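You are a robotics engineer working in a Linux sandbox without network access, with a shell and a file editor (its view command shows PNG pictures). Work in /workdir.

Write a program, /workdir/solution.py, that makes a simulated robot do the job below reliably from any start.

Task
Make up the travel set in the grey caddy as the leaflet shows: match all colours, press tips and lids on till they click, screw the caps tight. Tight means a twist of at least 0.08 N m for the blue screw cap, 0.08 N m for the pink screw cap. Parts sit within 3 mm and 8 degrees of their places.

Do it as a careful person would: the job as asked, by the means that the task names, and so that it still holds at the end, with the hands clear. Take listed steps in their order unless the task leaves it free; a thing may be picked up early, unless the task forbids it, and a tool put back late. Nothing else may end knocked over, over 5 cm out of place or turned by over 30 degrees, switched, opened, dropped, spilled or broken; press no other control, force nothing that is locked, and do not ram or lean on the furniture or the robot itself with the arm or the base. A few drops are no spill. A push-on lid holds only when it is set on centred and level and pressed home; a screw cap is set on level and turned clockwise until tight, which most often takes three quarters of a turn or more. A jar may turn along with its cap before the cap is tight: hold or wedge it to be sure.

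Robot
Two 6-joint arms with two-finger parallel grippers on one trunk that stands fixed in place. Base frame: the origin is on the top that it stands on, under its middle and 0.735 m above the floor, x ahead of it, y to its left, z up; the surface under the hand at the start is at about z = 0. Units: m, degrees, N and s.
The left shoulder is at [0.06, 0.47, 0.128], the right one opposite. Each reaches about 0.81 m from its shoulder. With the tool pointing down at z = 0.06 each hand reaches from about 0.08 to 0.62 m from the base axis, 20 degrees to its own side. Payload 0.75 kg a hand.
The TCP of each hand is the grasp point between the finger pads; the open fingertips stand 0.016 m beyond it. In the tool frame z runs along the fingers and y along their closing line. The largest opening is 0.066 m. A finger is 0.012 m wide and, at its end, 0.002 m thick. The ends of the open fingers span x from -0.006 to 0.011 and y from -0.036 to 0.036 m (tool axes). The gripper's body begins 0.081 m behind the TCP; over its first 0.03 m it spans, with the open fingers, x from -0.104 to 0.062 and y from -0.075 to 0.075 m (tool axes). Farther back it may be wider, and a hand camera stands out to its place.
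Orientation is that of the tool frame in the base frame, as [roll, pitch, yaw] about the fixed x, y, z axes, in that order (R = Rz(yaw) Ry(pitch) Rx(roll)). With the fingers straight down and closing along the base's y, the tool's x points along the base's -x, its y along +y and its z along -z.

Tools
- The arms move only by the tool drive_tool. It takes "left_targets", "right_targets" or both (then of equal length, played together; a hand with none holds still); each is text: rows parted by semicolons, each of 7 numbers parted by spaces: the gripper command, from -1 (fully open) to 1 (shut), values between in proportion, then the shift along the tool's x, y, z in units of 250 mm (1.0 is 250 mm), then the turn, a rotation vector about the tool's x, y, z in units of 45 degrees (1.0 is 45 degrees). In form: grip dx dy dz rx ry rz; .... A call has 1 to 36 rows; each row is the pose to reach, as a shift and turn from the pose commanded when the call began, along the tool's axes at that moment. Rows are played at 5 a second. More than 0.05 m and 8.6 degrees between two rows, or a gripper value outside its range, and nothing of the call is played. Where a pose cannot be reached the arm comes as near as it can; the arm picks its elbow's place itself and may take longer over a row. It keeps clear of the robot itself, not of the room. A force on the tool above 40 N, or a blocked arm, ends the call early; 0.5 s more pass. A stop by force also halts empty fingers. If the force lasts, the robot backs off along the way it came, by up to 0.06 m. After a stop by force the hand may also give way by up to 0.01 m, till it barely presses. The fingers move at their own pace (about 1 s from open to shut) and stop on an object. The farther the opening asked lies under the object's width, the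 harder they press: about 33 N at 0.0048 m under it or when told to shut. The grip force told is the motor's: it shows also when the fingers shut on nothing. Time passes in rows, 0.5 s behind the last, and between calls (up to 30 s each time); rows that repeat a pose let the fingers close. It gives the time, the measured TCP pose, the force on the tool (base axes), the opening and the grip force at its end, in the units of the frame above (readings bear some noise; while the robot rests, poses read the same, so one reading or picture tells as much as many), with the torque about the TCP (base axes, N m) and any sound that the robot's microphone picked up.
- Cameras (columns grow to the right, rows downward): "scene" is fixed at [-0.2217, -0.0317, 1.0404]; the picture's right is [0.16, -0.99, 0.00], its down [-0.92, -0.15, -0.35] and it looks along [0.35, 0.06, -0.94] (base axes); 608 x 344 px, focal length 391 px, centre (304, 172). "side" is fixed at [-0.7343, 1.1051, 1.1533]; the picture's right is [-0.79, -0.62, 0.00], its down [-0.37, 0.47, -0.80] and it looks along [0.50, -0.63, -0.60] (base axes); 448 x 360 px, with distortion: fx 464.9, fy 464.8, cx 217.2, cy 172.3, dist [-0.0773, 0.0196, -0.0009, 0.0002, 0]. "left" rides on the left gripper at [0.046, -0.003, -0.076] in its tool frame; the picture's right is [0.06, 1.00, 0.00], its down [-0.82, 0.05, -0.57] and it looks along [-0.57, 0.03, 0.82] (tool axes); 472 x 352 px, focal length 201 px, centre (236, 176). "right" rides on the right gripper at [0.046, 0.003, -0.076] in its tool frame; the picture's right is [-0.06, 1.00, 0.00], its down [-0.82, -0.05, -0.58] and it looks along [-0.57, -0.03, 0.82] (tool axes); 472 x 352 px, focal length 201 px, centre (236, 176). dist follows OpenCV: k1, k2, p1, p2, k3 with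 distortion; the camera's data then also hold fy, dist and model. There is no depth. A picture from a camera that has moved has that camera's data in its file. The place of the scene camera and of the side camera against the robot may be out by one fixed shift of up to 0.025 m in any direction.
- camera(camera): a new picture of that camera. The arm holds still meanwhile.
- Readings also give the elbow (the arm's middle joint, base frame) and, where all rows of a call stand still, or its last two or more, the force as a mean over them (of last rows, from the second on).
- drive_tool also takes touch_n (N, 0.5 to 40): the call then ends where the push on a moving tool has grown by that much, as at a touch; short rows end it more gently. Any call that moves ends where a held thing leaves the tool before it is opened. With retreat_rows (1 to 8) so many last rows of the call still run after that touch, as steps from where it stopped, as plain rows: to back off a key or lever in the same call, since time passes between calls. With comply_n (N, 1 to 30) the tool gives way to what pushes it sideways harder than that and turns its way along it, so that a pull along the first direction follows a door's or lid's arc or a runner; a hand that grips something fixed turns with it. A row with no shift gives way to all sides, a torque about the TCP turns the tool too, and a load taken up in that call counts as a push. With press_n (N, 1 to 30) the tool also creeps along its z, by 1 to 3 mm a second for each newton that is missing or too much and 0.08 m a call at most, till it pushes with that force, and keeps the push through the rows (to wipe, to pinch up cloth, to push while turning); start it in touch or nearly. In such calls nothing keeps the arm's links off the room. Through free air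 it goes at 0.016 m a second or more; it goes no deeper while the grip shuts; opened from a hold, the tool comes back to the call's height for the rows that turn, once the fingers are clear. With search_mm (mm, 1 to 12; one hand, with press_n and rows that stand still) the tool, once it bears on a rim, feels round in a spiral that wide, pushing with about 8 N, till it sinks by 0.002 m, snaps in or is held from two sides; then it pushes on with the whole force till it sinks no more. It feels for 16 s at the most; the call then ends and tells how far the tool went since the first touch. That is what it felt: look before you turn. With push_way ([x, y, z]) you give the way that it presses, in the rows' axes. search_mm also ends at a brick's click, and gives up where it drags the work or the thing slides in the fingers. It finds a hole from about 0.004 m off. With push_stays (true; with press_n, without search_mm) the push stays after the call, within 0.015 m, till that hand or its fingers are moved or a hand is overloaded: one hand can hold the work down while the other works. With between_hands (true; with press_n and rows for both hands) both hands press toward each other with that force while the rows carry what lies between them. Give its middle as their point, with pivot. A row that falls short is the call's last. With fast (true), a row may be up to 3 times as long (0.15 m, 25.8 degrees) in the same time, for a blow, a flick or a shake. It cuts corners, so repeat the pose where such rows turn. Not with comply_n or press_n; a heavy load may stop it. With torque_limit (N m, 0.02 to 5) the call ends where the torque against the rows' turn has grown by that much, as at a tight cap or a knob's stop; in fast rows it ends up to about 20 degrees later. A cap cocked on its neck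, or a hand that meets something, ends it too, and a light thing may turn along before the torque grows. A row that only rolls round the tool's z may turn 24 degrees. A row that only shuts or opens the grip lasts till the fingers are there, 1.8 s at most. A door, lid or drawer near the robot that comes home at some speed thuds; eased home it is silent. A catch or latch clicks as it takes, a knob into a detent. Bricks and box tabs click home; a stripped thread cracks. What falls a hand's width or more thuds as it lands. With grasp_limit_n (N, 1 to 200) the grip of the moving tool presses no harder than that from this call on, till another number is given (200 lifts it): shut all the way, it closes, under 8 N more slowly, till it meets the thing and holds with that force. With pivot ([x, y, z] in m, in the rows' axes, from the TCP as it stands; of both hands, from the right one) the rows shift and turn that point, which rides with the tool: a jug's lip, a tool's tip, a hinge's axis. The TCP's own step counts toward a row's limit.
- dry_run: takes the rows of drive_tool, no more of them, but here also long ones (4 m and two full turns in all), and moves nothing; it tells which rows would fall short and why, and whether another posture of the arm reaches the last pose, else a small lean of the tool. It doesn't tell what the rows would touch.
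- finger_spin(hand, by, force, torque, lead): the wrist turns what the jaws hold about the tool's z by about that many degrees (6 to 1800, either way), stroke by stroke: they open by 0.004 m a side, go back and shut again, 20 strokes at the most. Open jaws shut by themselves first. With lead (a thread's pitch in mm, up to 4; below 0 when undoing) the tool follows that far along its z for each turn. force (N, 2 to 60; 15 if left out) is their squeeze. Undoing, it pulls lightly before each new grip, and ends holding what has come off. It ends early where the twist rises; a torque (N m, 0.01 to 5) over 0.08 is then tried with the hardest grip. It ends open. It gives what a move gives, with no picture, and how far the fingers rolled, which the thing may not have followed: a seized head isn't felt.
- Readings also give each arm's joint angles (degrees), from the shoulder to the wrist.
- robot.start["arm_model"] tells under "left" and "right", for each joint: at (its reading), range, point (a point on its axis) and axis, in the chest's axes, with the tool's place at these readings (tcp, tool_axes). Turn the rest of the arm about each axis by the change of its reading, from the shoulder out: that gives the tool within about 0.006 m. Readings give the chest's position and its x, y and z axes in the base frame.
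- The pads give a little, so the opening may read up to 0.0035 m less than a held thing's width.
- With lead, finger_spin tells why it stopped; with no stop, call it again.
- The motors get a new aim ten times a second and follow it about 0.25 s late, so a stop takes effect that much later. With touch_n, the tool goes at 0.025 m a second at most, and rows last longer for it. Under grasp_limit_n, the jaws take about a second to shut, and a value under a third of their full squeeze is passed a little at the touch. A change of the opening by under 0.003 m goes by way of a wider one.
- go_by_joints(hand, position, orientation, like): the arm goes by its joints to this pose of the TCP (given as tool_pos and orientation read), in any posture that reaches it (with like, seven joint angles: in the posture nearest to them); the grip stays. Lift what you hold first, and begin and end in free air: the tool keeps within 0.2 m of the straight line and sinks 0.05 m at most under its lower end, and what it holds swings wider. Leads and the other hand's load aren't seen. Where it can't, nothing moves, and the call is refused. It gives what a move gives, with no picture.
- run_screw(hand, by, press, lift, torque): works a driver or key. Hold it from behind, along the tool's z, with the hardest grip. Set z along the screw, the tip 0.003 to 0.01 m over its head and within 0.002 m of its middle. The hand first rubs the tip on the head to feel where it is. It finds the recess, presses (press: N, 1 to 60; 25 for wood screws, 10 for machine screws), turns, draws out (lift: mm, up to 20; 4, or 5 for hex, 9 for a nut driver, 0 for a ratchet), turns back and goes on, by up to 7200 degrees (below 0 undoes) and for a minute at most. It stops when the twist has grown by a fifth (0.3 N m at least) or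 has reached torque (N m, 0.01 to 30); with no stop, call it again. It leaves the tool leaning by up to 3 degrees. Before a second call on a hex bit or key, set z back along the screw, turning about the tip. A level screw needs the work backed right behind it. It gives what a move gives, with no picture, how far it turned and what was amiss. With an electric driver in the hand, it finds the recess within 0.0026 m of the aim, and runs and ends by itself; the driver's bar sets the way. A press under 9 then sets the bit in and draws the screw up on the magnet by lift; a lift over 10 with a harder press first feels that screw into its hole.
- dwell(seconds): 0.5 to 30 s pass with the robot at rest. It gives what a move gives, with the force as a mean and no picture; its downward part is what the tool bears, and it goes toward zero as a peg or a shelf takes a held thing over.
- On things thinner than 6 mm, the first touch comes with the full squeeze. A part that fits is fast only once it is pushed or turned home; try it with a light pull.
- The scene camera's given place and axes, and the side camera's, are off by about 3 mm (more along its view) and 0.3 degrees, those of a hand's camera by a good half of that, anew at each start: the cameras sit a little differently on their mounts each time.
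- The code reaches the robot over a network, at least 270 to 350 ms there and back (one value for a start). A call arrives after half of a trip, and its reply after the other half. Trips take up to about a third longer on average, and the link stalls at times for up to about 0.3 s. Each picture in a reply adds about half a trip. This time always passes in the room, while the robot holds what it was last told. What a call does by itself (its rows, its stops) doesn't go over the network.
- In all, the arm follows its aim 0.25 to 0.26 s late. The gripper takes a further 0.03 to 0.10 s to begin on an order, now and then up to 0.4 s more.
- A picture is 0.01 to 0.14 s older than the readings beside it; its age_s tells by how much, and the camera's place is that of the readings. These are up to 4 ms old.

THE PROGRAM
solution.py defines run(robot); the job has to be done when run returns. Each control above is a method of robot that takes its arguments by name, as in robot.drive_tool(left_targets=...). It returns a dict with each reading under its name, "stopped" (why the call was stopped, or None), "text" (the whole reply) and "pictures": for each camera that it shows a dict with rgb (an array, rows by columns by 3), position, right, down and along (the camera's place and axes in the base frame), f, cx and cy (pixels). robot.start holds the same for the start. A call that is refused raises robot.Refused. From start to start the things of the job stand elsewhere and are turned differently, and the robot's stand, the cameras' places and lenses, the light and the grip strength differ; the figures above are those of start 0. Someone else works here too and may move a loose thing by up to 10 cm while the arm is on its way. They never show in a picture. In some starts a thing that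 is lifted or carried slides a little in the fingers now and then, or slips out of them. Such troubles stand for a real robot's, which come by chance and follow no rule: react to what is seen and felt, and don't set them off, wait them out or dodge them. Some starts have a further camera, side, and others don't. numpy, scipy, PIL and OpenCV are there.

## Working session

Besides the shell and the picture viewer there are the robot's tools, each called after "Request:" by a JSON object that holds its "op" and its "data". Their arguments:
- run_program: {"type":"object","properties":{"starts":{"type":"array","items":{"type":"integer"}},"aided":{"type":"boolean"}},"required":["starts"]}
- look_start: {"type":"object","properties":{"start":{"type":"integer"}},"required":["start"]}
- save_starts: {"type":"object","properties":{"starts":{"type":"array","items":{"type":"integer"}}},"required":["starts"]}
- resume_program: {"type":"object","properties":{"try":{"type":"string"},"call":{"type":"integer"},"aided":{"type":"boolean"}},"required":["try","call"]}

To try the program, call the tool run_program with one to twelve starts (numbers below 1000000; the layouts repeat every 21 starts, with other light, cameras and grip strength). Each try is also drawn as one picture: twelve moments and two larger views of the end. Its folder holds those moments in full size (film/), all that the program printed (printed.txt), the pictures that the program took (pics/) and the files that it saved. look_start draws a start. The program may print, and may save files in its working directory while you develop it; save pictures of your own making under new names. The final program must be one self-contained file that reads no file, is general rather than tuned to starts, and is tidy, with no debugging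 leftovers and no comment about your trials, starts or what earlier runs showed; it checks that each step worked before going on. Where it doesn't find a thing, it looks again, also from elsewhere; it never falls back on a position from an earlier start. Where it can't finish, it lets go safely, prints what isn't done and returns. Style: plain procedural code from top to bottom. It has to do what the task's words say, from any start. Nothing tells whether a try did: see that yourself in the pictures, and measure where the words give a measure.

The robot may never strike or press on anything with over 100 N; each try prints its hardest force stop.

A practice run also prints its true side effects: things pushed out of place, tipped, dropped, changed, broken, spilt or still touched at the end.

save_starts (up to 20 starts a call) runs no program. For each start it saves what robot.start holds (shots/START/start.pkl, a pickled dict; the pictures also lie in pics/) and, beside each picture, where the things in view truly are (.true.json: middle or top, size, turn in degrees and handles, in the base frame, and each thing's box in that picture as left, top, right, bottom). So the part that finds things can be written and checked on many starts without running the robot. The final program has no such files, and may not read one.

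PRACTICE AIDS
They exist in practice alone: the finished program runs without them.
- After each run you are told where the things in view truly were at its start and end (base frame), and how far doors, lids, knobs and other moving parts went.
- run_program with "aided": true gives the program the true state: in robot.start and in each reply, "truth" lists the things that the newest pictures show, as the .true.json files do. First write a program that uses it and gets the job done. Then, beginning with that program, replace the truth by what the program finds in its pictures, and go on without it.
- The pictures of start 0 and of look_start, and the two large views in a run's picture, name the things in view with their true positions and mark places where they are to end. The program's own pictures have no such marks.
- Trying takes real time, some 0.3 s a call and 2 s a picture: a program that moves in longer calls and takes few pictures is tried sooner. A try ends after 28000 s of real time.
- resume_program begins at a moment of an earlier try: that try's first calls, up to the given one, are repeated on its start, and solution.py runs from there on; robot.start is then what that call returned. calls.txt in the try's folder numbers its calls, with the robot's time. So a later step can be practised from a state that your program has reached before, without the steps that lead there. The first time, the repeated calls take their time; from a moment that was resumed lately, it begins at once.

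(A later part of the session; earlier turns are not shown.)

```bash
cd /workdir && cat src/5_find.py
```

```text
# ---------------------------------------------------------------- finding things

def blobs(view, colour, least=4):
    """Middle (pixels) and area of each patch of this colour."""
    mask = ((tone(view, colour) > 0) & (view['fingers'] == 0)).astype(np.uint8)
    _, _, stats, middles = cv2.connectedComponentsWithStats(mask)
    keep = stats[1:, cv2.CC_STAT_AREA] >= least
    return middles[1:][keep], stats[1:, cv2.CC_STAT_AREA][keep]


def on_level(view, at, height):
    """Where the rays through these pixels meet a level plane."""
    rays = rotated(view['camera'], np.c_[(at - view['middle']) / view['focal'], np.ones(len(at))])
    eye = view['camera'][:3, 3]
    return eye + rays * ((height - eye[Z]) / np.minimum(rays[:, Z], -1e-3))[..., None]


def on_table(points):
    return (points[..., X] > -0.13) & (points[..., X] < 0.52) & (abs(points[..., Y]) < 0.56)


def caddy_in(view, guesses=()):
    """The caddy's pose as this one view has it, found by pairs of its coloured dots; None if it doesn't show."""
    eye, dots, guesses = view['camera'][:3, 3], [], list(guesses)
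    for colour in ('blue', 'pink', 'green'):
        at, areas = blobs(view, colour, 3)
        points = on_level(view, at, CADDY_TOP * MM)
        usual = np.pi * (DOTS[colour][2] * MM * view['focal'] / mapped(inverse(view['camera']), points)[:, Z]) ** 2
        keep = on_table(points) & (areas < 2.5 * usual) & (areas > 0.15 * usual)
        dots += [(np.r_[DOTS[colour][:2], CADDY_TOP] * MM, point) for point in points[keep]]
    for k, (own_a, a) in enumerate(dots):
        for own_b, b in dots[:k]:
            scale = length(own_b - own_a) / length(b - a)
            if 0.82 < scale < 1.22:
                yaw = np.arctan2(*(b - a)[1::-1]) - np.arctan2(*(own_b - own_a)[1::-1])
                guesses.append(shift(*(eye + scale * (a - eye))) @ turn(Z, yaw) @ shift(*-own_a))
    quick = [fit('caddy', guess, [view], (8, 8, 8, 4, 4, 4), reaches=(6, 4), things={}) for guess in guesses]
    best = None
    for trial in sorted(quick, key=lambda trial: -trial['count'])[:3]:
        trial = fit('caddy', trial['pose'], [view], (20, 20, 20, 8, 8, 8), reaches=(5, 3, 3, 2, 1.5), things={})
        if trial['share'] > 0.6 and trial['count'] > (best['count'] if best else 70):
            best = trial
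    return best


def calibrate(sightings):
    """Fits both arms' joint errors and camera mounts to sightings of the caddy; gives the caddy's pose."""
    spread = np.r_[[3 * DEG] * 6, [2 * MM] * 3, [0.2 * DEG] * 3, 0.025 * DEG, 0.02 * DEG, 0.12 * DEG, 4 * MM, 4 * MM, 1.5 * MM]
    guess = upright(shift(z=-sightings[0]['pose'][Z, 3]) @ sightings[0]['pose'])

    def adopt(values):
        for hand, own in zip(HANDS, values[:36].reshape(2, 18) * spread):
            arms[hand].update(error=own[:6], mount=arms[hand]['given mount'] @ nudged(pose(), own[6:12]),
                              flex=FLEX + [0, own[12], own[13], own[14], own[14], 0], base=shift(*own[15:]))
        return nudged(guess, [values[36] * 0.05, values[37] * 0.05, 0, 0, 0, values[38] * 0.2])

    def misses(values):
        caddy, result = adopt(values), [values]
        for hand in HANDS:
            own = [s for s in sightings if s['view']['hand'] == hand]
            if own:
                cameras = tool_pose(hand, np.array([s['view']['q'] for s in own])) @ arms[hand]['mount']
                result += [s['scale'] @ offset(camera @ s['seen'], caddy) for s, camera in zip(own, cameras)]
        return np.concatenate(result)

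    for sighting in sightings:
        play_of_joints = jacobian(sighting['view']['hand'], sighting['view']['q'], guess[:3, 3]) * 0.04 * DEG
        doubt = np.linalg.inv(sighting['information'] + np.eye(6)) + play_of_joints @ play_of_joints.T
        sighting['scale'] = np.linalg.cholesky(np.linalg.inv(doubt)).T
    values = least_squares(misses, np.zeros(39), max_nfev=8).x
    values = least_squares(misses, values, loss='soft_l1', max_nfev=10).x
    for sighting, miss in zip(sorted(sightings, key=lambda s: s['view']['hand']), misses(values)[39:].reshape(-1, 6)):
        sighting['miss'] = length(miss)
    return adopt(values)


def balance_colours(views):
    for hand in HANDS:
        colours = np.vstack([view['raw'][::4, ::4][view['fingers'][::4, ::4] == 0] for view in views if view['hand'] == hand])
        plain = colours[(colours.min(1) > 100) & (colours.max(1) < 245) & (colours.min(1) > 0.72 * colours.max(1))]
        cast = np.median(plain / plain.mean(1, keepdims=True), 0)
        arms[hand]['balance'] = cast.max() / cast


def sight_caddy(views, guesses=()):
    sightings = []
    for view in views:
        found = caddy_in(prepare(view), guesses)
        if found:
            sightings.append({**found, 'view': view, 'seen': inverse(view['camera']) @ found['pose']})
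    return sightings


# ---------------------------------------------------------------- finding parts

# Tilts in which each kind of part comes to rest on a level face, and others to try for one that leans on something.
RESTS = {'bottle': ((0, 90), (50,)), 'cap': ((0, 90, 180), ()), 'tip': ((0, 104, 65), ()), 'lid': ((0,), (20, 90)),
         'case': ((0,), ()), 'applicator': ((90,), (0,)), 'mirror': ((90,), (0,)), 'board': ((0,), ())}
# What each board holds upright, and where.
HOLDERS = {'left board': ('applicator', (0, 65, 8)), 'right board': ('mirror', (0, 66, 8))}
LOOSE = ('blue bottle', 'pink bottle', 'blue cap', 'pink cap', 'blue tip', 'pink tip', 'green lid', 'case', 'white lid')


def kind(name):
    return name.split()[-1]


def middle_of(name, frame):
    return mapped(frame, SHAPES[name]['centre'])


def ground(points):
    """Height of the table, board or caddy under each point."""
    heights = np.zeros(points.shape[:-1])
    for name, top in (('left board', BOARD_TOP), ('right board', BOARD_TOP), ('caddy', CADDY_TOP)):
        if name in place:
            over = (abs(mapped(inverse(place[name]), points)[..., :2]) < SHAPES[name]['half'][:2] - 1.5 * MM).all(-1)
            heights[over] = top * MM
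    return heights


def dropped(name, frames):
    """The poses, raised or lowered till the thing touches the ground."""
    if name in ('leaflet', 'case', *HOLDERS):
        return frames
    points = mapped(frames, SHAPES[name]['hull'])
    return shift(z=(ground(points) - points[..., Z]).max(-1)) @ frames


def silhouette(view, name):
    mask = np.zeros(view['fingers'].shape, np.uint8)
    local = mapped(inverse(view['camera']) @ place[name], SHAPES[name]['hull'])
    if local[:, Z].min() > 0.02:
        outline = cv2.convexHull(np.round(pixels(view, local)).astype(np.int32))
        cv2.polylines(cv2.fillConvexPoly(mask, outline, 1), [outline], True, 1, 3)
    return mask


def evidence(view, name):
    """What each pixel says for a thing's colour, and whether it has a say at all.

    Pixels that the fingers or other parts account for have none; colour on the leaflet or off the table counts less.
    """
    if 'plain' not in view:
        at = np.mgrid[:view['fingers'].shape[0]:4, :view['fingers'].shape[1]:4][::-1].reshape(2, -1).T + 1.5
        floor, eye = on_level(view, at, 0), view['camera'][:3, 3]
        plain = on_table(floor)
        if name != 'leaflet':
            near, far = mapped(inverse(place['leaflet']), eye), mapped(inverse(place['leaflet']), floor)
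            on_panel = near + (far - near) * (near[Z] / (near[Z] - far[:, Z:]))
            plain &= (far[:, Z] > 0) | (abs(on_panel - SHAPES['leaflet']['centre']) > SHAPES['leaflet']['half'])[:, :2].any(1)
        plain = cv2.resize(plain.reshape(-1, (view['fingers'].shape[1] + 3) // 4).astype(np.float32), view['fingers'].shape[::-1])
        if name != 'leaflet':
            view['plain'] = plain
    say = 1 - view['fingers']
    for other in SEATS:
        if other in place and other != name:
            say &= 1 - silhouette(view, other)
    most = 0.4 + 0.6 * (plain if name == 'leaflet' else view['plain'])
    colour = cv2.dilate(tone(view, SHAPES[name]['colour']), np.ones((3, 3) if name == 'case' else (1, 1)))
    return cv2.merge([np.clip(colour, -0.3 if name == 'case' else -0.8, most) * say, say.astype(np.float32)])


def coverage(name, frames, views, maps, stride=1):
    """For each pose: how much of the picture speaks for it less how much against it, and how much has a say."""
    total, skin = np.zeros(frames.shape[:-2] + (2,)), SHAPES[name]['skin'][::stride]
    for view, image in zip(views, maps):
        seen = inverse(view['camera']) @ frames
        local, faces = mapped(seen, skin[:, :3]), rotated(seen, skin[:, 3:])
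        sizes = np.maximum(-(faces * local).sum(-1), 0) * (local[..., Z] > 0.03) / np.maximum(local[..., Z], 0.03) ** 3
        weight = stride * view['focal'] ** 2 * length(middle_of(name, seen))[..., None] / 0.25
        total += weight * (sample(image, pixels(view, local)) * sizes[..., None]).sum(-2)
    return total[..., 0], total[..., 1]


def views_on(point, views, things):
    """Indices of the views that have the point in sight."""
    chosen = []
    for k, view in enumerate(views):
        local = mapped(inverse(view['camera']), point)
        inside = (abs(pixels(view, local) - view['middle']) < view['middle'] + 20).all()
        if local[Z] > 0.03 and inside and not hidden(view, point[None], things)[0]:
            chosen.append(k)
    return chosen


def rest_poses(name):
    """The ways in which a thing may lie, with its middle at the origin."""
    if name == 'leaflet':
        return turn(Z, np.arange(-120, -59, 10) * DEG) @ turn(X, 62 * DEG) @ shift(*-SHAPES[name]['skin'][:, :3].mean(0))
    about = SHAPES[name]['skin'][:, :3].mean(0)
    frames = []
    for tilt in sum(RESTS[kind(name)], ()):
        span = 360 if tilt % 180 else {'board': 180, 'mirror': 180, 'bottle': 90}.get(kind(name), 1)
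        frames.append(turn(Z, np.arange(0, span, 22.5) * DEG) @ turn(X, tilt * DEG) @ shift(*-about))
    return np.concatenate(frames)


def patches(image, level):
    """Middle (pixels) and area of each patch over this level, save the faint ones."""
    _, labels, stats, middles = cv2.connectedComponentsWithStats((image > level).astype(np.uint8))
    return [(middles[k], stats[k, cv2.CC_STAT_AREA]) for k in np.unique(labels[image > max(level, 0.45)])]


def seeds_of(name, views, maps):
    """Rest poses laid on each patch of the thing's colour."""
    rests = rest_poses(name)
    usual = length(SHAPES[name]['skin'][:, 3:]).sum() / 4
    heights = -mapped(rests, SHAPES[name]['hull'])[..., Z].min(-1)
    if name in ('leaflet', 'case'):
        heights = -rests[:, Z, 3] + 4 * MM * (name == 'case')
    for view, image in zip(views, maps):
        for at, area in patches(image[..., 0], 0.15) + patches(image[..., 0], 0.7) * (name == 'white lid'):
            points = on_level(view, at[None], heights[:, None])[:, 0]
            share = area / usual * (length(points[0] - view['camera'][:3, 3]) / view['focal']) ** 2
            if area >= 5 and 0.08 < share < 6 and on_table(points[0]) and SIDE.get(name.split()[0], 0) * points[0, Y] >= 0:
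                frames = shift(*points.T) @ rests
                lifts = (dropped(name, frames) - frames)[:, Z, 3]
                yield points[0] + lifts[0] * UP, dropped(name, shift(*on_level(view, at[None], (heights + lifts)[:, None])[:, 0].T) @ rests)


def improved(name, frame, views, maps):
    """Searches round a pose for one that covers its colour better."""
    rng = np.random.default_rng(0)
    size = SHAPES[name]['half'][:2].min() * 1.4
    tipping = 0 if name in ('leaflet', *HOLDERS) else 8 * DEG
    spread = np.r_[[min(0.3 * size, 0.02) + 0.002] * 2, 0.003 * (name == 'case'), tipping, tipping, 12 * DEG]
    for scale in (1, 1, 0.7, 0.5, 0.35, 0.25):
        about = pose(position=mapped(frame, SHAPES[name]['skin'][:, :3].mean(0)))
        steps = rng.normal(0, 1, (48, 6)) * spread * scale * rng.integers(0, 2, (48, 2))[:, [0, 0, 0, 1, 1, 0]]
        frames = dropped(name, nudged(about, steps) @ inverse(about) @ frame)
        frame = frames[coverage(name, frames, views, maps, 2)[0].argmax()]
    return frame


def candidates(name, views, count=5):
    """The likeliest poses of a thing, each with the views that show it."""
    maps = [evidence(view, name) for view in views]
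    blocking = {other: place[other] for other in ('mast', 'mast foot', 'caddy', 'left base', 'right base')}
    solid = {other: frame for other, frame in all_but(name, 'table', 'caddy', *HOLDERS).items()}
    found = []
    for point, frames in seeds_of(name, views, maps):
        some = views_on(point, views, blocking if name == 'leaflet' else {**blocking, 'leaflet': place['leaflet']})
        gains = coverage(name, frames, [views[k] for k in some], [maps[k] for k in some], 4)[0]
        for k in np.argsort(-gains)[:3]:
            if gains[k] > 0:
                found.append((gains[k], frames[k], some))
    chosen = []
    for _, frame, some in sorted(found, key=lambda entry: -entry[0]):
        if name != 'leaflet' and distance(mapped(frame, SHAPES[name]['hull']), solid, 0.0).min() < -0.008:
            continue
        if all(length(middle_of(name, frame) - middle_of(name, other)) > 0.012 or frame[:3, Z] @ other[:3, Z] < 0.8 for other, _ in chosen):
            chosen.append((frame, some))
        if len(chosen) == count:
            break
    for frame, some in chosen:
        own, own_maps = [views[k] for k in some], [maps[k] for k in some]
        yield improved(name, frame, own, own_maps), own, own_maps


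def centre_of(name, frame):
    return pose(position=middle_of(name, frame))


def settled(name, frame):
    """The pose in which a part found about so would rest on a level face; None if it must lean on something."""
    tilt = min(RESTS[kind(name)][0] + RESTS[kind(name)][1][:kind(name) in ('applicator', 'mirror')], key=lambda tilt: abs(tilt * DEG - lean(frame)))
    slack = {'tip': 30, 'applicator': 12, 'mirror': 12, 'cap': 8, 'bottle': 4, 'lid': 8, 'case': 3.5}[kind(name)]
    up = rotated(inverse(frame), UP)
    side = unit(up * [1, 1, 0])
    if kind(name) in ('bottle', 'mirror'):
        side = np.round(side)
    wanted = unit(side * np.sin(tilt * DEG) + UP * np.cos(tilt * DEG))
    if up @ wanted < np.cos(slack * DEG):
        return None
    about = centre_of(name, frame)
    level = nudged(about, np.r_[0, 0, 0, np.cross(rotated(frame, wanted), UP)]) @ inverse(about) @ frame
    points = mapped(level, SHAPES[name]['hull'])
    lowest = points[points[:, Z] < points[:, Z].min() + 1.5 * MM]
    under = np.median(ground(lowest))
    return shift(z=under - points[:, Z].min()) @ level if abs(under - points[:, Z].min()) < 5 * MM else None


def fit_loose(name, expected, views, reaches, spread=(4, 4, 2, 6, 6, 8)):
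    """Fits a loose part; one that is found to rest on a level face is taken to do so exactly."""
    found = fit(name, expected, views, spread, centre_of(name, expected), reaches=reaches)
    level = settled(name, found['pose'])
    if level is not None:
        firm = fit(name, level, views, (2, 2, 0.8, 0.25, 0.25, 3), centre_of(name, level), reaches=(3, 2, 1.5))
        if firm['count'] > 0.85 * found['count']:
            return firm
    return found


def lookalikes(name, frame, views):
    """Poses that cover the part's colour just as well, as far as their edges make them worth a try."""
    if name == 'case':
        ring = shift(*SHAPES[name]['skin'][:, :3].mean(0))
        spun = upright(frame @ ring) @ turn(Z, np.arange(0, 360, 15) * DEG) @ inverse(ring)
        near = sorted(views, key=lambda view: -len(edges_in_view(name, frame, view, {})[0]) / length(view['camera'][:3, 3] - frame[:3, 3]))
        trials = [fit(name, other, near[:4], (2, 2, 2, 8, 8, 8), frame @ ring, reaches=(5, 4, 2), things={}) for other in spun]
        return [trial['pose'] for trial in sorted(trials, key=lambda trial: -trial['share'])[:2]]
    if kind(name) == 'cap':
        about = shift(*SHAPES[name]['centre'])
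        return [frame, frame @ about @ turn(X, np.pi) @ inverse(about)]
    return [frame]


def locate(name, views):
    """The best fit of a loose part anywhere in these views, or None."""
    best = None
    for frame, own, maps in [(other, own, maps) for frame, own, maps in candidates(name, views, {'case': 2, 'white lid': 10}.get(name, 5))
                             for other in lookalikes(name, frame, own)]:
        found = fit_loose(name, frame, own, (4, 3, 2, 1.5))
        gain, area = coverage(name, found['pose'], own, maps)
        found.update(merit=max(gain, 0) * found['share'] ** 2, filled=gain / (area + 1e-6), views=len(own))
        dbg('     cand', name, middle_of(name, found['pose']) / MM, lean(found['pose']) / DEG, found['views'], 'gain', gain, found['filled'], 'edges', found['count'], found['share'])
        if not best or found['merit'] > best['merit']:
            best = found
    return best


def locate_fixtures(views):
    """Finds the leaflet, the boards and what these hold."""
    trials = [fit('leaflet', frame, own, (8, 8, 1, 0.3, 0.3, 3), reaches=(8, 5, 3, 2)) for frame, own, _ in candidates('leaflet', views, 3)]
    if trials:
        place['leaflet'] = max(trials, key=lambda trial: trial['count'])['pose']
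    for view in views:
        view.pop('plain', None)
    for board, (name, spot) in HOLDERS.items():
        trials = [fit(board, frame @ turn(Z, quarter * DEG), own, (15, 15, 1, 0.2, 0.2, 8), reaches=(14, 10, 6, 4, 2))
                  for frame, own, _ in candidates(board, views, 2) for quarter in (0, 90)]
        if trials:
            best = max(trials, key=lambda trial: trial['count'])
            dbg('     board', best['count'], best['share'], [round(t['count']) for t in trials])
            frames = [upright(best['pose']) @ turn(Z, half * DEG) @ shift(z=-best['pose'][Z, 3]) for half in (0, 180)]
            held = [fit(name, frame @ shift(*np.array(spot) * MM), views, (2, 2, 1, 1, 1, 2), reaches=(4, 3, 2, 1.5)) for frame in frames]
            k = int(held[1]['count'] > held[0]['count'])
            dbg('     held', [(round(t['count']), round(t['share'], 2)) for t in held], held[k]['move'])
            place[board] = frames[k]
            place[name] = held[k]['pose']
```

```bash
cd /workdir && cat src/6_plan.py src/7_handle.py src/9_run.py
```

```text
# ---------------------------------------------------------------- planning grasps

FINGERTIP, PAD_MIDDLE = 16 * MM, 2.5 * MM
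# Per kind of part: its width between the pads, the step of its symmetry about its axis (0: round, 360: none), the step
# of the closing lines about that axis, and where it may be pinched (x, z, and how far behind the fingertips).
GRIPS = {'bottle': (26, 90, 90, ((0, 38, 7), (0, 34, 4))),
         'tip': (11, 0, 0, ((0, 15.5, 3), (0, 17, 2))),
         'cap': (23, 0, 0, ((0, 21, 8), (0, 19, 4))),
         'lid': (29, 0, 0, ((0, 6.5, 4),)),
         'case': (24, 360, 15, ((18, 13, 3), (-18, 13, 3))),
         'mirror': (4, 360, 180, ((0, 33, 7), (0, 45, 7))),
         'applicator': (12, 0, 0, ((0, 36, 6),))}
SLANTS = np.arange(-168, 169, 12) * DEG
# What it costs to set a part down on the way and take it anew.
DETOUR = 1.0


def hold_of(pinch, slant, spin):
    """A part's pose in the tool frame."""
    x, z, inset = np.array(pinch) * MM
    return shift(PAD_MIDDLE, 0, FINGERTIP - inset) @ turn(Y, np.pi + slant) @ turn(Z, -spin) @ shift(-x, 0, -z)


def comfort(hand, tools, opening, things, leeway=0.0):
    """For each series of tool poses, a cost that grows near limits and obstacles (inf: impossible)."""
    q = joints_for(hand, tools)
    spare = np.minimum(q - JOINT_RANGE[0], JOINT_RANGE[1] - q) / DEG
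    cost = (np.clip(1 - spare / [12, 12, 28, 20, 25, 15], 0, 1) ** 2).sum(-1).max(-1) * 3
    cost[~(spare + leeway > [4, 4, 6, 4, 4, 4]).all((-1, -2))] = np.inf
    cost[~(abs(np.diff(q, axis=-2)) < 35 * DEG).all((-1, -2))] = np.inf
    body = {name: frame for name, frame in things.items() if name in FURNITURE and name != 'table' or name == 'leaflet'}
    floor = {name: frame for name, frame in things.items() if name in ('table', 'caddy', *HOLDERS)}
    rest = {name: frame for name, frame in things.items() if name not in body and name not in floor}
    for group, least, ample in ((floor, -0.3, 2.5), (rest, 1, 7), (body, 3, 16), (None, 0, 18)):
        good = np.isfinite(cost)
        if good.any():
            flat = q[good].reshape(-1, 6)
            if group is None:
                gaps = self_clearance(hand, flat, opening, home(other_hand(hand)), ample * MM)
            else:
                gaps = clearance(hand, flat, opening, group, None, ample * MM)
            gaps = gaps.reshape(good.sum(), -1).min(1) / MM
            cost[good] += np.where(gaps + leeway < least, np.inf, 3 * ((ample - gaps) / (ample - least)) ** 2)
    return cost


def cheapest(hand, tools, openings, things):
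    """Cost of each series of tool poses with the best of the openings (each with its own cost), and that opening."""
    costs = np.array([comfort(hand, tools, opening, things) + extra for opening, extra in openings])
    return costs.min(0), np.array(openings)[costs.argmin(0), 0]


def approach(grasp):
    """Tool poses on the way to a grasp, from the last look on, and up again."""
    return np.stack([grasp @ shift(z=-0.04), grasp @ shift(z=-0.018), grasp, raised(grasp, 0.025), raised(grasp, 0.06)], -3)


def grasps_of(name, frame, hand, things):
    """The ways in which the hand can take a part that lies so."""
    width, _, spin_step, pinches = GRIPS[kind(name)]
    width, spins = width * MM, np.arange(0, 360, spin_step or 15) * DEG
    finger = FINGER_BALLS + [0, width / 2, 0, 0]
    balls = np.vstack([finger, finger * [1, -1, 1, 1], HAND_BALLS])
    grasps = []
    for rank, pinch in enumerate(pinches):
        holds = hold_of(pinch, SLANTS[:, None], spins)
        tools = frame @ inverse(holds)
        fits = (tools[..., Z, Z] < -0.45) & (abs(tools[..., Z, Y]) < 0.4)
        fits[fits] = (depth_outside(name, holds[fits], balls[:, :3]) - balls[:, 3]).min(-1) > -0.6 * MM
        tools = tools[fits]
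        costs, openings = cheapest(hand, approach(tools), ((width + 0.018, 0), (width + 0.011, 0.6), (width + 0.006, 1.8)), things)
        costs += (lean(tools @ turn(X, np.pi)) / (40 * DEG)) ** 2 + (tools[:, Z, Y] / 0.2) ** 2 + 0.3 * rank
        for failed_name, failed_tool in session['failed']:
            near = length((tools - failed_tool)[:, :3].reshape(-1, 12) * ([1, 1, 1, 30] * 3))
            costs += 3 * (failed_name == name) * np.exp(-(near / 0.7) ** 2)
        for cost, opening, slant, spin in zip(costs, openings, *np.nonzero(fits)):
            if np.isfinite(cost):
                grasps.append({'cost': cost, 'hand': hand, 'pinch': pinch, 'slant': SLANTS[slant], 'spin': spins[spin], 'opening': opening})
    return grasps


def best_plan(name, grasps, goal, depth, things):
    """The best of the grasps for setting the part down at the goal, coming from depth above it; None if none will do."""
    width, symmetry = GRIPS[kind(name)][:2]
    width, step = width * MM, (symmetry or 15) * DEG
    known, best = {}, None
    for grasp in sorted(grasps, key=lambda grasp: grasp['cost']):
        cost = grasp['cost'] + ((grasp['slant'] - 4 * DEG) / (45 * DEG)) ** 2 * (depth > 0)
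        if best and cost >= best['cost'] or depth > 0 and abs(grasp['slant']) > 90 * DEG:
            continue
        spin = (grasp['spin'] + 1e-6) % step
        key = grasp['hand'], grasp['pinch'], grasp['slant'], round(spin, 3)
        if key not in known:
            turns = np.arange(0, 359 * DEG, step)
            tools = goal @ turn(Z, turns) @ inverse(hold_of(grasp['pinch'], grasp['slant'], spin))
            series = np.stack([raised(tools, height) for height in (0, depth / 2 + 0.01, depth + 0.025, depth + 0.06)], 1)
            costs, releases = cheapest(grasp['hand'], series, ((width + 0.01, 0), (width + 0.005, 0.5)), things)
            costs += (tools[:, Z, Y] / 0.2) ** 2 + (depth == 0) * (lean(tools @ turn(X, np.pi)) / (40 * DEG)) ** 2
            known[key] = costs.min(), releases[costs.argmin()], turns[costs.argmin()]
        extra, release, turned = known[key]
        if cost + extra < (best['cost'] if best else np.inf):
            best = {**grasp, 'cost': cost + extra, 'release': release, 'turn': turned + spin - grasp['spin']}
    return best


def free_spots(name, hand):
    """Open, level places that the hand reaches with ease; the best first."""
    grid = np.mgrid[0.0:0.44:0.02, 0.08:0.44:0.02, 0:1].reshape(3, -1).T * [1, SIDE[hand], 1]
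    around = ground(grid[:, None] + rotated(turn(Z, np.arange(0, 360, 30) * DEG), [0.045, 0, 0]))
    grid[:, Z] = around.max(1)
    room = distance(grid + 0.012 * UP, all_but(name, 'table', *HOLDERS), 0.1)
    level = (np.ptp(around, axis=1) == 0) & (distance(grid + 0.004 * UP, all_but(name, 'table'), 0.01) > 0.003)
    for board in HOLDERS:
        if board in place:
            posts = mapped(place[board], np.c_[SHAPES[board]['blocks'][1:, :2], np.zeros(3)])
            level &= length((grid[:, None] - posts)[..., :2]).min(1) > 0.05
    merit = room - 0.4 * abs(length((grid - SHOULDER[hand])[:, :2]) - 0.3) - ~level
    spots = []
    for k in np.argsort(-merit):
        if len(spots) < 2 and level[k] and room[k] > 0.04 and all(length(grid[k] - spot) > 0.08 for spot in spots):
            spots.append(grid[k])
    return spots


def resting_poses(name, spot):
    """The ways in which a part can be left on this spot."""
    frames = []
    for tilt in RESTS[kind(name)][0][:2]:
        span = 360 if tilt or name == 'case' else 1
        frames += list(turn(Z, np.arange(0, span, 40) * DEG) @ turn(Y, tilt * DEG) @ shift(*-SHAPES[name]['centre']))
    return [shift(*spot) @ raised(frame, -mapped(frame, SHAPES[name]['hull'])[:, Z].min()) for frame in frames]


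def plan_for(name, aside=False):
    """How to bring the part to its seat or, where that is awkward, first to a better place (its 'stop'); None if there is no way."""
    if not GRIPS[kind(name)][1]:
        axis = place[name][:3, Z]
        place[name] = shift(*place[name][:3, 3]) @ turn(Z, np.arctan2(axis[Y], axis[X])) @ turn(Y, lean(place[name]))
    things, seat, depth = all_but(name), seat_of(name), SEATS[name][2] * MM
    grasps = {hand: grasps_of(name, place[name], hand, things) for hand in HANDS}
    best = None if aside else best_plan(name, grasps['left'] + grasps['right'], seat, depth, things)
    for hand in sorted(HANDS, key=lambda hand: -SIDE[hand] * place[name][Y, 3]):
        if not grasps[hand] or best and best['cost'] < min(grasp['cost'] for grasp in grasps[hand]) + DETOUR:
            continue
        for stop in (stop for spot in free_spots(name, hand) for stop in resting_poses(name, spot)):
            first = best_plan(name, grasps[hand], stop, 0, things)
            if not first or best and first['cost'] + DETOUR > best['cost']:
                continue
            second = {'cost': 0} if aside else best_plan(name, grasps_of(name, stop, hand, things), seat, depth, things)
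            cost = first['cost'] + DETOUR + (second['cost'] if second else 30)
            if not best or cost < best['cost']:
                best = {**first, 'cost': cost, 'stop': stop, 'parts': (first['cost'], second and second['cost'])}
    return best


# ---------------------------------------------------------------- keeping track

# Per part: what it goes into or onto, where it sits there, and how far that lies under the mouth.
SEATS = {'blue bottle': ('caddy', (*POCKETS['blue bottle'], 8), 20), 'pink bottle': ('caddy', (*POCKETS['pink bottle'], 8), 20),
         'blue tip': ('blue bottle', (0, 0, 59), 7), 'pink tip': ('pink bottle', (0, 0, 59), 7),
         'blue cap': ('blue bottle', (0, 0, 55), 13.5), 'pink cap': ('pink bottle', (0, 0, 55), 13.5),
         'case': ('caddy', (*POCKETS['case'], 22), 6),
         'green lid': ('case', (*WELLS['green lid'], 9), 8), 'white lid': ('case', (*WELLS['white lid'], 9), 8),
         'mirror': ('caddy', (*POCKETS['mirror'], 10), 18), 'applicator': ('caddy', (*POCKETS['applicator'], 8), 20)}


def seat_of(name):
    host, spot, _ = SEATS[name]
    return place[host] @ shift(*np.array(spot) * MM)


def move_with_riders(name, frame):
    for rider in session['seated']:
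        if SEATS[rider][0] == name:
            move_with_riders(rider, frame @ inverse(place[name]) @ place[rider])
    place[name] = nudged(pose(Rotation.from_matrix(frame[:3, :3]).as_matrix(), frame[:3, 3]), np.zeros(6))


def refit_caddy(view):
    level = upright(place['caddy'])
    level[Z, 3] = 0
    found = fit('caddy', level, [view], (3, 3, 1, 0.4, 0.4, 2), start=place['caddy'], reaches=(8, 5, 3, 2, 1.5))
    dbg('  caddy', found['share'], found['count'], found['move'])
    if found['share'] > 0.6 and found['count'] > 40:
        move_with_riders('caddy', found['pose'])


def refit_seated(name, view):
    """Finds where a seated part stands within the play of its pocket."""
    seat = seat_of(name)
    seat = seat @ turn(Z, np.round(heading(inverse(seat) @ place[name]) / (90 * DEG)) * 90 * DEG)
    found = fit(name, seat, [view], (0.25, 0.25, 0.1, 0.5, 0.5, 0.5), reaches=(4, 3, 2, 1.5))
    dbg('  seated', name, found['share'], found['count'], found['move'])
    move_with_riders(name, found['pose'])


def refit_loose(name, expected, views):
    """Fits a loose part; one that is found to stand upright is taken to do so exactly."""
    found = fit(name, expected, views, (4, 4, 1, 3, 3, 5), centre_of(name, expected), reaches=(10, 7, 5, 3, 2, 1.5))
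    if lean(found['pose']) < (12 if kind(name) in ('tip', 'mirror', 'applicator') else 3.5) * DEG:
        level = upright(found['pose'])
        level[Z, 3] = expected[Z, 3]
        found = fit(name, level, views, (2, 2, 0.6, 0.25, 0.25, 3), reaches=(3, 2, 1.5))
    dbg('  loose', name, found['share'], found['count'], offset(found['pose'], expected) / [MM, MM, MM, DEG, DEG, DEG])
    return found


def refit_held(hand, view):
    """Notices where the part has slid in the fingers."""
    arm = arms[hand]
    name, expected = arm['part'], view['tool'] @ arm['hold']
    pivot = view['tool'] @ shift(PAD_MIDDLE, 0, 0.011)
    firm = fit(name, expected, [view], (0.3, 0.2, 0.1, 0.1, 0.2, 0.3), pivot, reaches=(2, 1.5))
    slid = fit(name, expected, [view], (2, 0.2, 3, 0.2, 4, 2), pivot, reaches=(9, 6, 4, 3, 2, 1.5))
    dbg('  held', name, firm['share'], firm['count'], firm['move'], 'or', slid['count'], slid['move'])
    if slid['count'] > 1.2 * firm['count'] + 6:
        dbg('  SLID')
        place[name] = slid['pose']
        arm['hold'] = inverse(view['tool']) @ slid['pose']


# ---------------------------------------------------------------- handling parts

# Per kind of part, on its way in: its tilt, how far its low edge starts short of the wall, and how far that edge stands out.
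ENTRIES = {'bottle': (9, 2.2, 16), 'tip': (13, 1.6, 4.2), 'cap': (5, -1.2, 11), 'case': (7, 2.5, 33), 'lid': (7, -2, 14.5),
           'mirror': (13, 2, 18.4), 'applicator': (12, 2, 5.9)}


def grasp_pose(name, plan):
    return place[name] @ inverse(hold_of(plan['pinch'], plan['slant'], plan['spin']))


def between_pads(name, hold, plan):
    """A part's pose in the tool once the pads have squared it up."""
    pinch = np.array([plan['pinch'][0], 0, plan['pinch'][1]]) * MM
    own = rotated(inverse(hold), [0, 1, 0]) * [1, 1, 0]
    if kind(name) in ('bottle', 'mirror'):
        own = np.round(own)
    twist = np.cross(rotated(hold, unit(own)), [0, 1, 0])
    return nudged(hold @ shift(*pinch), np.r_[0, -mapped(hold, pinch)[Y], 0, twist]) @ shift(*-pinch)


def pick(name, plan):
    hand, expected = plan['hand'], place[name]
    arm = arms[hand]
    travel(hand, joints_for(hand, grasp_pose(name, plan) @ shift(z=-0.045)), plan['opening'])
    views = []
    for back in (0.018, 0):
        views.append(look(hand))
        place[name] = refit_loose(name, expected, views)['pose']
        glide(hand, grasp_pose(name, plan) @ shift(z=-back))
    trim(hand, grasp_pose(name, plan), [PAD_MIDDLE, 0, 0.012], 0.9 * MM, 3)
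    views.append(look(hand))
    place[name] = refit_loose(name, expected, views)['pose']
    stay(hand, 1, 0.0)
    dbg('  gripped', arm['width'] / MM)
    arm.update(part=name, hold=between_pads(name, inverse(tool_pose(hand)) @ place[name], plan))
    dbg('  hold', offset(arm['hold'], hold_of(plan['pinch'], plan['slant'], plan['spin'])) / [MM, MM, MM, DEG, DEG, DEG])
    glide(hand, raised(tool_pose(hand), 0.03))
    refit_held(hand, look(hand))


def sight_seat(hand):
    view = look(hand)
    refit_caddy(view)
    host = SEATS[arms[hand]['part']][0]
    if host != 'caddy':
        refit_seated(host, view)
    refit_held(hand, view)


def mouth_of(name, plan):
    return seat_of(name) @ shift(z=SEATS[name][2] * MM) @ turn(Z, plan['turn'])


def leaning(mouth, way, back, height, tilt):
    return nudged(mouth, np.r_[height * UP - back * way, tilt * np.cross(UP, way)])


def ways_in(name, plan):
    """Directions in which the part may lean on its way in, the best first; the arm is stiffest along its own length."""
    hand, mouth = plan['hand'], mouth_of(name, plan)
    tilt, back, _ = np.array(ENTRIES[kind(name)]) * [DEG, MM, MM]
    outward = unit((mouth[:3, 3] - SHOULDER[hand]) * [1, 1, 0])
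    if kind(name) in ('bottle', 'case', 'mirror'):
        ways = rotated(turn(Z, np.arange(45, 360, 90) * DEG), mouth[:3, 0])
    else:
        ways = rotated(turn(Z, np.arange(0, 360, 30) * DEG), outward)
    tools = np.array([[leaning(mouth, way, back, height, tilt) for height in (0.001, 0.02)] for way in ways]) @ inverse(arms[hand]['hold'])
    costs = comfort(hand, tools, arms[hand]['width'], all_but(name))[1] + 2 * (1 - abs(ways @ outward)) - 0.3 * ways @ outward * np.sign(back)
    return ways[np.argsort(costs)[:np.isfinite(costs).sum()]], outward


def insert(name, plan):
    """Dips the part's low edge into the mouth, slides it to the wall, and straightens it on the way down."""
    hand = plan['hand']
    arm = arms[hand]
    tilt, back, reach = np.array(ENTRIES[kind(name)]) * [DEG, MM, MM]
    ways, outward = ways_in(name, plan)

    def hover(height):
        return leaning(mouth_of(name, plan), way, back, reach * np.sin(tilt) + height, tilt) @ inverse(arm['hold'])

    def sunk():
        return mouth_of(name, plan)[Z, 3] - place[name][Z, 3]

    def rel():
        o=offset(place[name],mouth_of(name,plan));A=np.array([way,np.cross(UP,way),[0,0,1]]);return np.r_[A@o[:3]/MM,A@o[3:]/DEG]

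    way = ways[0]
    dbg('  way', way, outward)
    travel(hand, joints_for(hand, hover(0.035 if kind(name) == 'cap' else 0.022)))
    sight_seat(hand)
    if kind(name) == 'cap':
        trim(hand, hover(0.021), arm['hold'][:3, 3], 1.2 * MM)
    for attempt in range(5):
        way = ways[attempt // 2 % len(ways)]
        glide(hand, hover(0.005), 0.04)
        sight_seat(hand)
        trim(hand, hover(0.004 if kind(name) == 'cap' else 0.003), arm['hold'][:3, 3], 0.9 * MM)
        dbg('  hover', rel())
        mouth, slide = mouth_of(name, plan), way * np.sign(back)
        push = slide + 1.2 * outward * (slide @ outward)
        for level in np.array([0, -1.5, -3]) * MM:
            felt = bear(hand, leaning(mouth, way, back, level, tilt), -2 * UP, 2 if level else 3)
            dbg('  dip', rel(), felt)
            if felt > 2.4:
                break
        touched = sunk()
        felt = bear(hand, leaning(mouth, way, 0, level, tilt), push - 2 * UP, 4)
        dbg('  slide', rel(), felt)
        felt = bear(hand, raised(mouth, level - 0.001), push - 2.5 * UP, 5)
        dbg('  straight', rel(), felt)
        felt = bear(hand, raised(mouth, -0.005), 0.2 * push - UP, 3)
        dbg('  sink', rel(), felt)
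        if sunk() > 4.5 * MM or sunk() > max(2.5 * MM, touched + 1.5 * MM):
            break
        glide(hand, raised(tool_pose(hand), 0.005))
    else:
        raise Trouble('the %s does not go in' % name)
    return rel


def let_go(hand, opening):
    arm = arms[hand]
    follow(hand, arm['q'][None], free=False)
    stay(hand, 1, opening)
    arm['part'] = None
    glide(hand, raised(tool_pose(hand), 0.04))


# ---------------------------------------------------------------- the job

# Tool poses of the right hand (x, y, z, yaw, pitch, roll) that show the table, and the caddy from all sides.
SURVEY = ((0.11, -0.17, 0.18, -30, 10, -20), (0.15, 0, 0.16, -30, -20, -10), (0.11, -0.11, 0.16, 75, -20, -20),
          (0.14, -0.22, 0.16, 75, 20, 30), (0.15, -0.06, 0.15, 180, -10, 0), (0.21, -0.08, 0.17, 165, -30, -30),
          (0.26, -0.26, 0.24, 165, 30, 20))


def begin(robot):
    session.clear()
    session.update(robot=robot, views=[], heard=[], seated=[], failed=[])
    place.clear()
    place.update(FURNITURE, leaflet=shift(0.355, 0, 0) @ turn(Z, -90 * DEG) @ LEAFLET_PANEL)
    for hand in HANDS:
        arms[hand] = {'sure': False, 'bias': np.zeros(6), 'error': np.zeros(6), 'flex': np.zeros(6), 'base': pose(), 'balance': np.ones(3, np.float32),
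                      'opening': OPEN, 'part': None}
        picture = robot.start['pictures'].get(hand) or robot.camera(camera=hand)['pictures'][hand]
        arms[hand]['mount'] = arms[hand]['given mount'] = inverse(read_pose(robot.start, hand)) @ camera_pose(picture)
    note(robot.start)


def survey_pictures():
    views = []
    for hand in sorted(HANDS, key=lambda hand: -abs(tool_pose(hand)[Y, 3])):
        travel(hand, home(hand), OPEN)
    for hand in HANDS:
        for spot in SURVEY:
            mirrored = np.multiply(spot, (1, -1, 1, -1, 1, -1) if hand == 'left' else 1)
            travel(hand, joints_for(hand, pointing_down(*mirrored)))
            stay(hand, 1)
            views.append(look(hand))
        travel(hand, home(hand))
    return views


def run(robot):
    begin(robot)
    survey_pictures()
```

```bash
cd /workdir && cat dev/rec.py dev/aid.py dev/x1.py dev/x2.py; cat t44.py t45.py
```

```text
# ======== development only
import pickle as _pickle, time as _time, traceback as _tb
_out = []
def dbg(*a):
    s = ' '.join(np.array2string(x, precision=2, suppress_small=True, max_line_width=200) if isinstance(x, np.ndarray) else ('%.2f' % x if isinstance(x, float) else str(x)) for x in a)
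    if _out:
        print('[%d %.0f]' % (len(_out[1]) - 1, _out[2][0]), s, file=_out[0], flush=True)
    else:
        print(s)
def _slim(r):
    r = dict(r)
    if r.get('pictures'):
        r['pictures'] = {k: {a: b for a, b in p.items() if a != 'rgb'} for k, p in r['pictures'].items()}
    return r
class _Rec:
    def __init__(s, robot):
        s.r = robot; s.start = robot.start; s.Refused = robot.Refused
    def __getattr__(s, name):
        def call(**k):
            try:
                r = getattr(s.r, name)(**k)
            except s.r.Refused as e:
                dbg('REFUSED', name, str(e)[:300]); _out[3].append((len(_out[1]), name, str(e))); raise
            _out[1].append((name, k, _slim(r)))
            _out[2][0] = r.get('t', _out[2][0])
            extra = [l for l in r['text'].split('\n') if l and not l.startswith(('left_', 'right_', 'chest', 't:', 'right joints', 'left joints'))]
            if name != 'camera' and (extra or r['stopped']) and not (name == 'dry_run' and 'short' not in r['text']):
                dbg('   >', name, ' | '.join(extra)[:400])
            return r
        return call
_job = run
def run(robot):
    _out[:] = [open('dbg.txt', 'w'), [('start', {}, dict(robot.start))], [0.0], []]
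    t0, c0 = _time.time(), _time.process_time()
    try:
        (globals().get('experiment') or _job)(_Rec(robot))
    except Exception:
        dbg(_tb.format_exc()); print(_tb.format_exc()[-600:])
    dbg('real %.0f cpu %.0f' % (_time.time() - t0, _time.process_time() - c0))
    _pickle.dump((_out[1], _out[3]), open('log.pkl', 'wb'))

NAMES={'travel caddy':'caddy','flat lens case':'case','pocket mirror':'mirror','lens applicator':'applicator','travel set leaflet':'leaflet','first travel set parts board':'left board','second travel set parts board':'right board'}
def short(n): return NAMES.get(n) or n.split()[0]+' '+n.split()[-1]
def all_truth():
    d={}
    for e in _out[1]:
        for t in e[2].get('truth') or []: d[short(t['name'])]=t
    return d
def calibrate_all(views):
    for h in HANDS: learn_mount(h,views)
    balance_colours(views);sg=sight_caddy(views);c=calibrate(sg);sg=sight_caddy(views,[c]);place['caddy']=calibrate(sg)
    dbg('misses',np.array([x['miss'] for x in sg]))
    for v in views: prepare(v)
def aided_start(robot):
    begin(robot);session['seated']=[]
    views=survey_pictures();calibrate_all(views)
    tr=all_truth();d=place['caddy'][:2,3]-tr['caddy']['centre'][:2]
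    for n,t in tr.items():
        if n=='caddy':continue
        T=shift(*(d+t['centre'][:2]),max(0,t['foot_top_z'][0]))@turn(Z,t['yaw']*DEG)
        place[n]=T@LEAFLET_PANEL if n=='leaflet' else T
def checkpoint(tag):
    dbg('CHECKPOINT',tag,'call',len(_out[1])-1)
    _pickle.dump((arms,place,{k:v for k,v in session.items() if k not in('robot','views')}),open('ck_%s.pkl'%tag.replace(' ','_'),'wb'))
def restore(robot,run,tag):
    a,p,s=_pickle.load(open('/workdir/runs/%s/ck_%s.pkl'%(run,tag.replace(' ','_')),'rb'))
    arms.update(a);place.clear();place.update(p);session.update(s,robot=robot,views=[])
def force(r,hand): return np.array(r.get(hand+'_mean force') or r[hand+'_ft_force'])

def screw_test(name,plan,rel):
    hand=plan['hand'];arm=arms[hand]
    for k in range(14):
        z=rel()[2]*MM;M=mouth_of(name,plan)
        now=heading(inverse(M)@place[name])
        goal=raised(M,z)@turn(Z,now-30*DEG)
        q=joints_for(hand,goal@inverse(arm['hold']))
        if not within_range(q,5*DEG) or clearance(hand,q,0.023,all_but(name,SEATS[name][0],name.replace('cap','tip')),None,0.02,home(other_hand(hand)))[0]<0.002:
            dbg('  regrip',q/DEG);follow(hand,arm['q'][None],free=False);stay(hand,1,0.034);arm['part']=None
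            for j in range(3): glide(hand,place[name]@turn(Z,60*DEG*(j+1))@inverse(arm['hold']))
            place[name]=place[name]@turn(Z,180*DEG);stay(hand,1,0.0);arm['part']=name;continue
        f=bear(hand,goal,-6*UP,5);r=_out[1][-1][2]
        dbg('  turned',k,rel()[:3],'q6',arm['q'][5]/DEG,'lag',(arm['aim']-arm['q'])[[0,3,5]]/DEG,f,r[hand+'_torque'],arm['width']/MM)
    sight_seat(hand)
def do(name):
    plans=plans_for(name,seat_of(name),SEATS[name][2]*MM)
    if not plans: dbg('NO PLAN',name);return False
    plan=plans[0];dbg(name,{k:(round(float(v),2) if isinstance(v,float) else v) for k,v in plan.items()});hand=plan['hand'];other=other_hand(hand);arm=arms[hand]
    if length(tool_pose(other)[:3,3]-tool_pose(other,home(other))[:3,3])>0.05: travel(other,home(other))
    pick(name,plan);session['heard']=[]
    rel=insert(name,plan);checkpoint('in '+name)
    h=rel()[2]*MM
    while h>-0.03:
        h-=0.003;f=bear(hand,raised(mouth_of(name,plan),h),[0,0,0],2);dbg('  down',h/MM,rel(),f)
        if f>5 or session['heard']: break
    if kind(name) in('tip','lid'):
        for F in(8,12,16,20):
            if session['heard']: break
            f=bear(hand,raised(mouth_of(name,plan),rel()[2]*MM),[0,0,-F],3);dbg('  press',F,rel(),f)
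    if kind(name)=='cap': checkpoint('on '+name);screw_test(name,plan,rel)
    let_go(hand,plan['release']);session['seated'].append(name);v=look(hand);refit_caddy(v);refit_seated(name,v);dbg('  truth',all_truth()[name]['foot_top_z'])
    checkpoint(name)
def experiment(robot):
    aided_start(robot);checkpoint('survey')
    for name in('blue bottle','blue tip','blue cap','case','green lid','white lid','mirror','applicator'):
        do(name)

def experiment(robot):
    restore(robot,'016_start2','t39');name='blue cap';hand='left';arm=arms[hand];plan={'turn':0}
    def rel(): return offset(place[name],mouth_of(name,plan))[:3]/MM
    total=0;M=mouth_of(name,plan)
    def step(a,rows):
        now=heading(inverse(M)@place[name])
        return bear(hand,raised(M,rel()[2]*MM)@turn(Z,now-a*DEG),-6*UP,rows)
    def regrip():
        follow(hand,arm['q'][None],free=False);stay(hand,1,0.034);arm['part']=None
        for j in range(4): glide(hand,place[name]@turn(Z,70*DEG*(j+1))@inverse(arm['hold']))
        place[name]=place[name]@turn(Z,280*DEG);trim(hand,place[name]@inverse(arm['hold']),[0,0,0],1*MM);stay(hand,1,0.0);arm['part']=name;dbg('regripped',arm['q']/DEG,rel())
    for k in range(60):
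        a=12
        if arm['q'][5]/DEG-a<-160: regrip()
        q0=arm['q'][5];f=step(a,2);total+=(q0-arm['q'][5])/DEG;r=_out[1][-1][2]
        dbg('  turned',total,rel(),'lag',(arm['aim']-arm['q'])[5]/DEG,f,r[hand+'_torque'])
        if k%6==0 or abs(r[hand+'_torque'][2])>0.14:
            look(hand);t=all_truth();dbg('   truth',[(n,t[n]['yaw'],t[n]['foot_top_z'][0]) for n in('caddy','blue bottle','blue cap')]);checkpoint('t%d'%k)
        if any('crack' in h for h in session['heard']) or total>500: break
from t37 import *
import solution as S
S.dbg=lambda *a:0
STEPS=(('blue bottle','pink bottle'),('blue tip','pink tip'),('blue cap','pink cap'),('case',),('green lid','white lid'),('mirror',),('applicator',))
for k in map(int,sys.argv[1:]):
    log,V=calibrated(S,RUNS[k],40);S.place.update(pickle.load(open('v/place_%d.pkl'%k,'rb')));out=[];t0=time.time()
    for st in STEPS:
        for n in st:
          for leg in range(3):
            t1=time.time();P=S.plan_for(n)
            c=S.middle_of(n,S.place[n])*1000;tl=S.lean(S.place[n])/S.DEG
            if not P: out.append('\n    NO PLAN %s (%d,%d) tilt %d'%(n,c[0],c[1],tl));break
            elif P['cost']>5 or tl>30 or 'stop' in P or leg: out.append('\n    %s (%d,%d) tilt %d: %s cost %.1f slant %d %s %.0fs'%(n,c[0],c[1],tl,P['hand'],P['cost'],round(P['slant']/S.DEG),
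                'via %s tilt %d %s'%((P['stop'][:2,3]*1000).round(),round(S.lean(P['stop'])/S.DEG),np.array(P['parts'],float)) if 'stop' in P else '',time.time()-t1))
            if 'stop' not in P: break
            S.place[n]=P['stop']
          S.place[n]=S.seat_of(n)
    print(k,'%.0fs'%(time.time()-t0),''.join(out))
from t37 import *
import solution as S
from solution import *
S.dbg=lambda *a:0
def why(k,name,hand,pinches=None):
    log,V=calibrated(S,RUNS[k],40);S.place.update(pickle.load(open('v/place_%d.pkl'%k,'rb')))
    width,sym,step,pins=GRIPS[kind(name)];frame=place[name];print(k,name,middle_of(name,frame)*1000,'axis',frame[:3,2],'gap to base',distance(mapped(frame,SHAPES[name]['hull']),{'left base':place['left base']},0.1).min()*1000)
    rows=[]
    for pinch in pinches or pins:
      for sl in SLANTS:
        for sp in np.arange(0,360,step or 15)*DEG:
            P=frame@inverse(hold_of(pinch,sl,sp))
            if P[2,2]>-0.45 or abs(P[2,1])>0.4: continue
            q=joints_for(hand,np.array([P,P@shift(z=-0.02),P@shift(z=-0.045)]))
            spare=(np.minimum(q-JOINT_RANGE[0],JOINT_RANGE[1]-q)/DEG).min(0)
            if not spare.min()>-3: continue
            g={n:clearance(hand,q,(width+6)*MM,{n:T} if n!='self' else {},None,0.03,home(other_hand(hand)) if n=='self' else None).min()*1000 for n,T in list(all_but(name).items())+[('self',0)]}
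            rows.append((min(min(g.values()),spare.min()),pinch,round(sl/DEG),round(sp/DEG),spare.round(),{n:round(x) for n,x in g.items() if x<8}))
    for r in sorted(rows,key=lambda r:-r[0])[:5]: print('   ',r)
why(9,'blue cap','left');why(6,'pink bottle','left');why(4,'blue bottle','left');why(13,'blue bottle','left');why(18,'pink tip','left');why(7,'blue tip','left');why(17,'blue tip','left');why(15,'pink tip','left')
```

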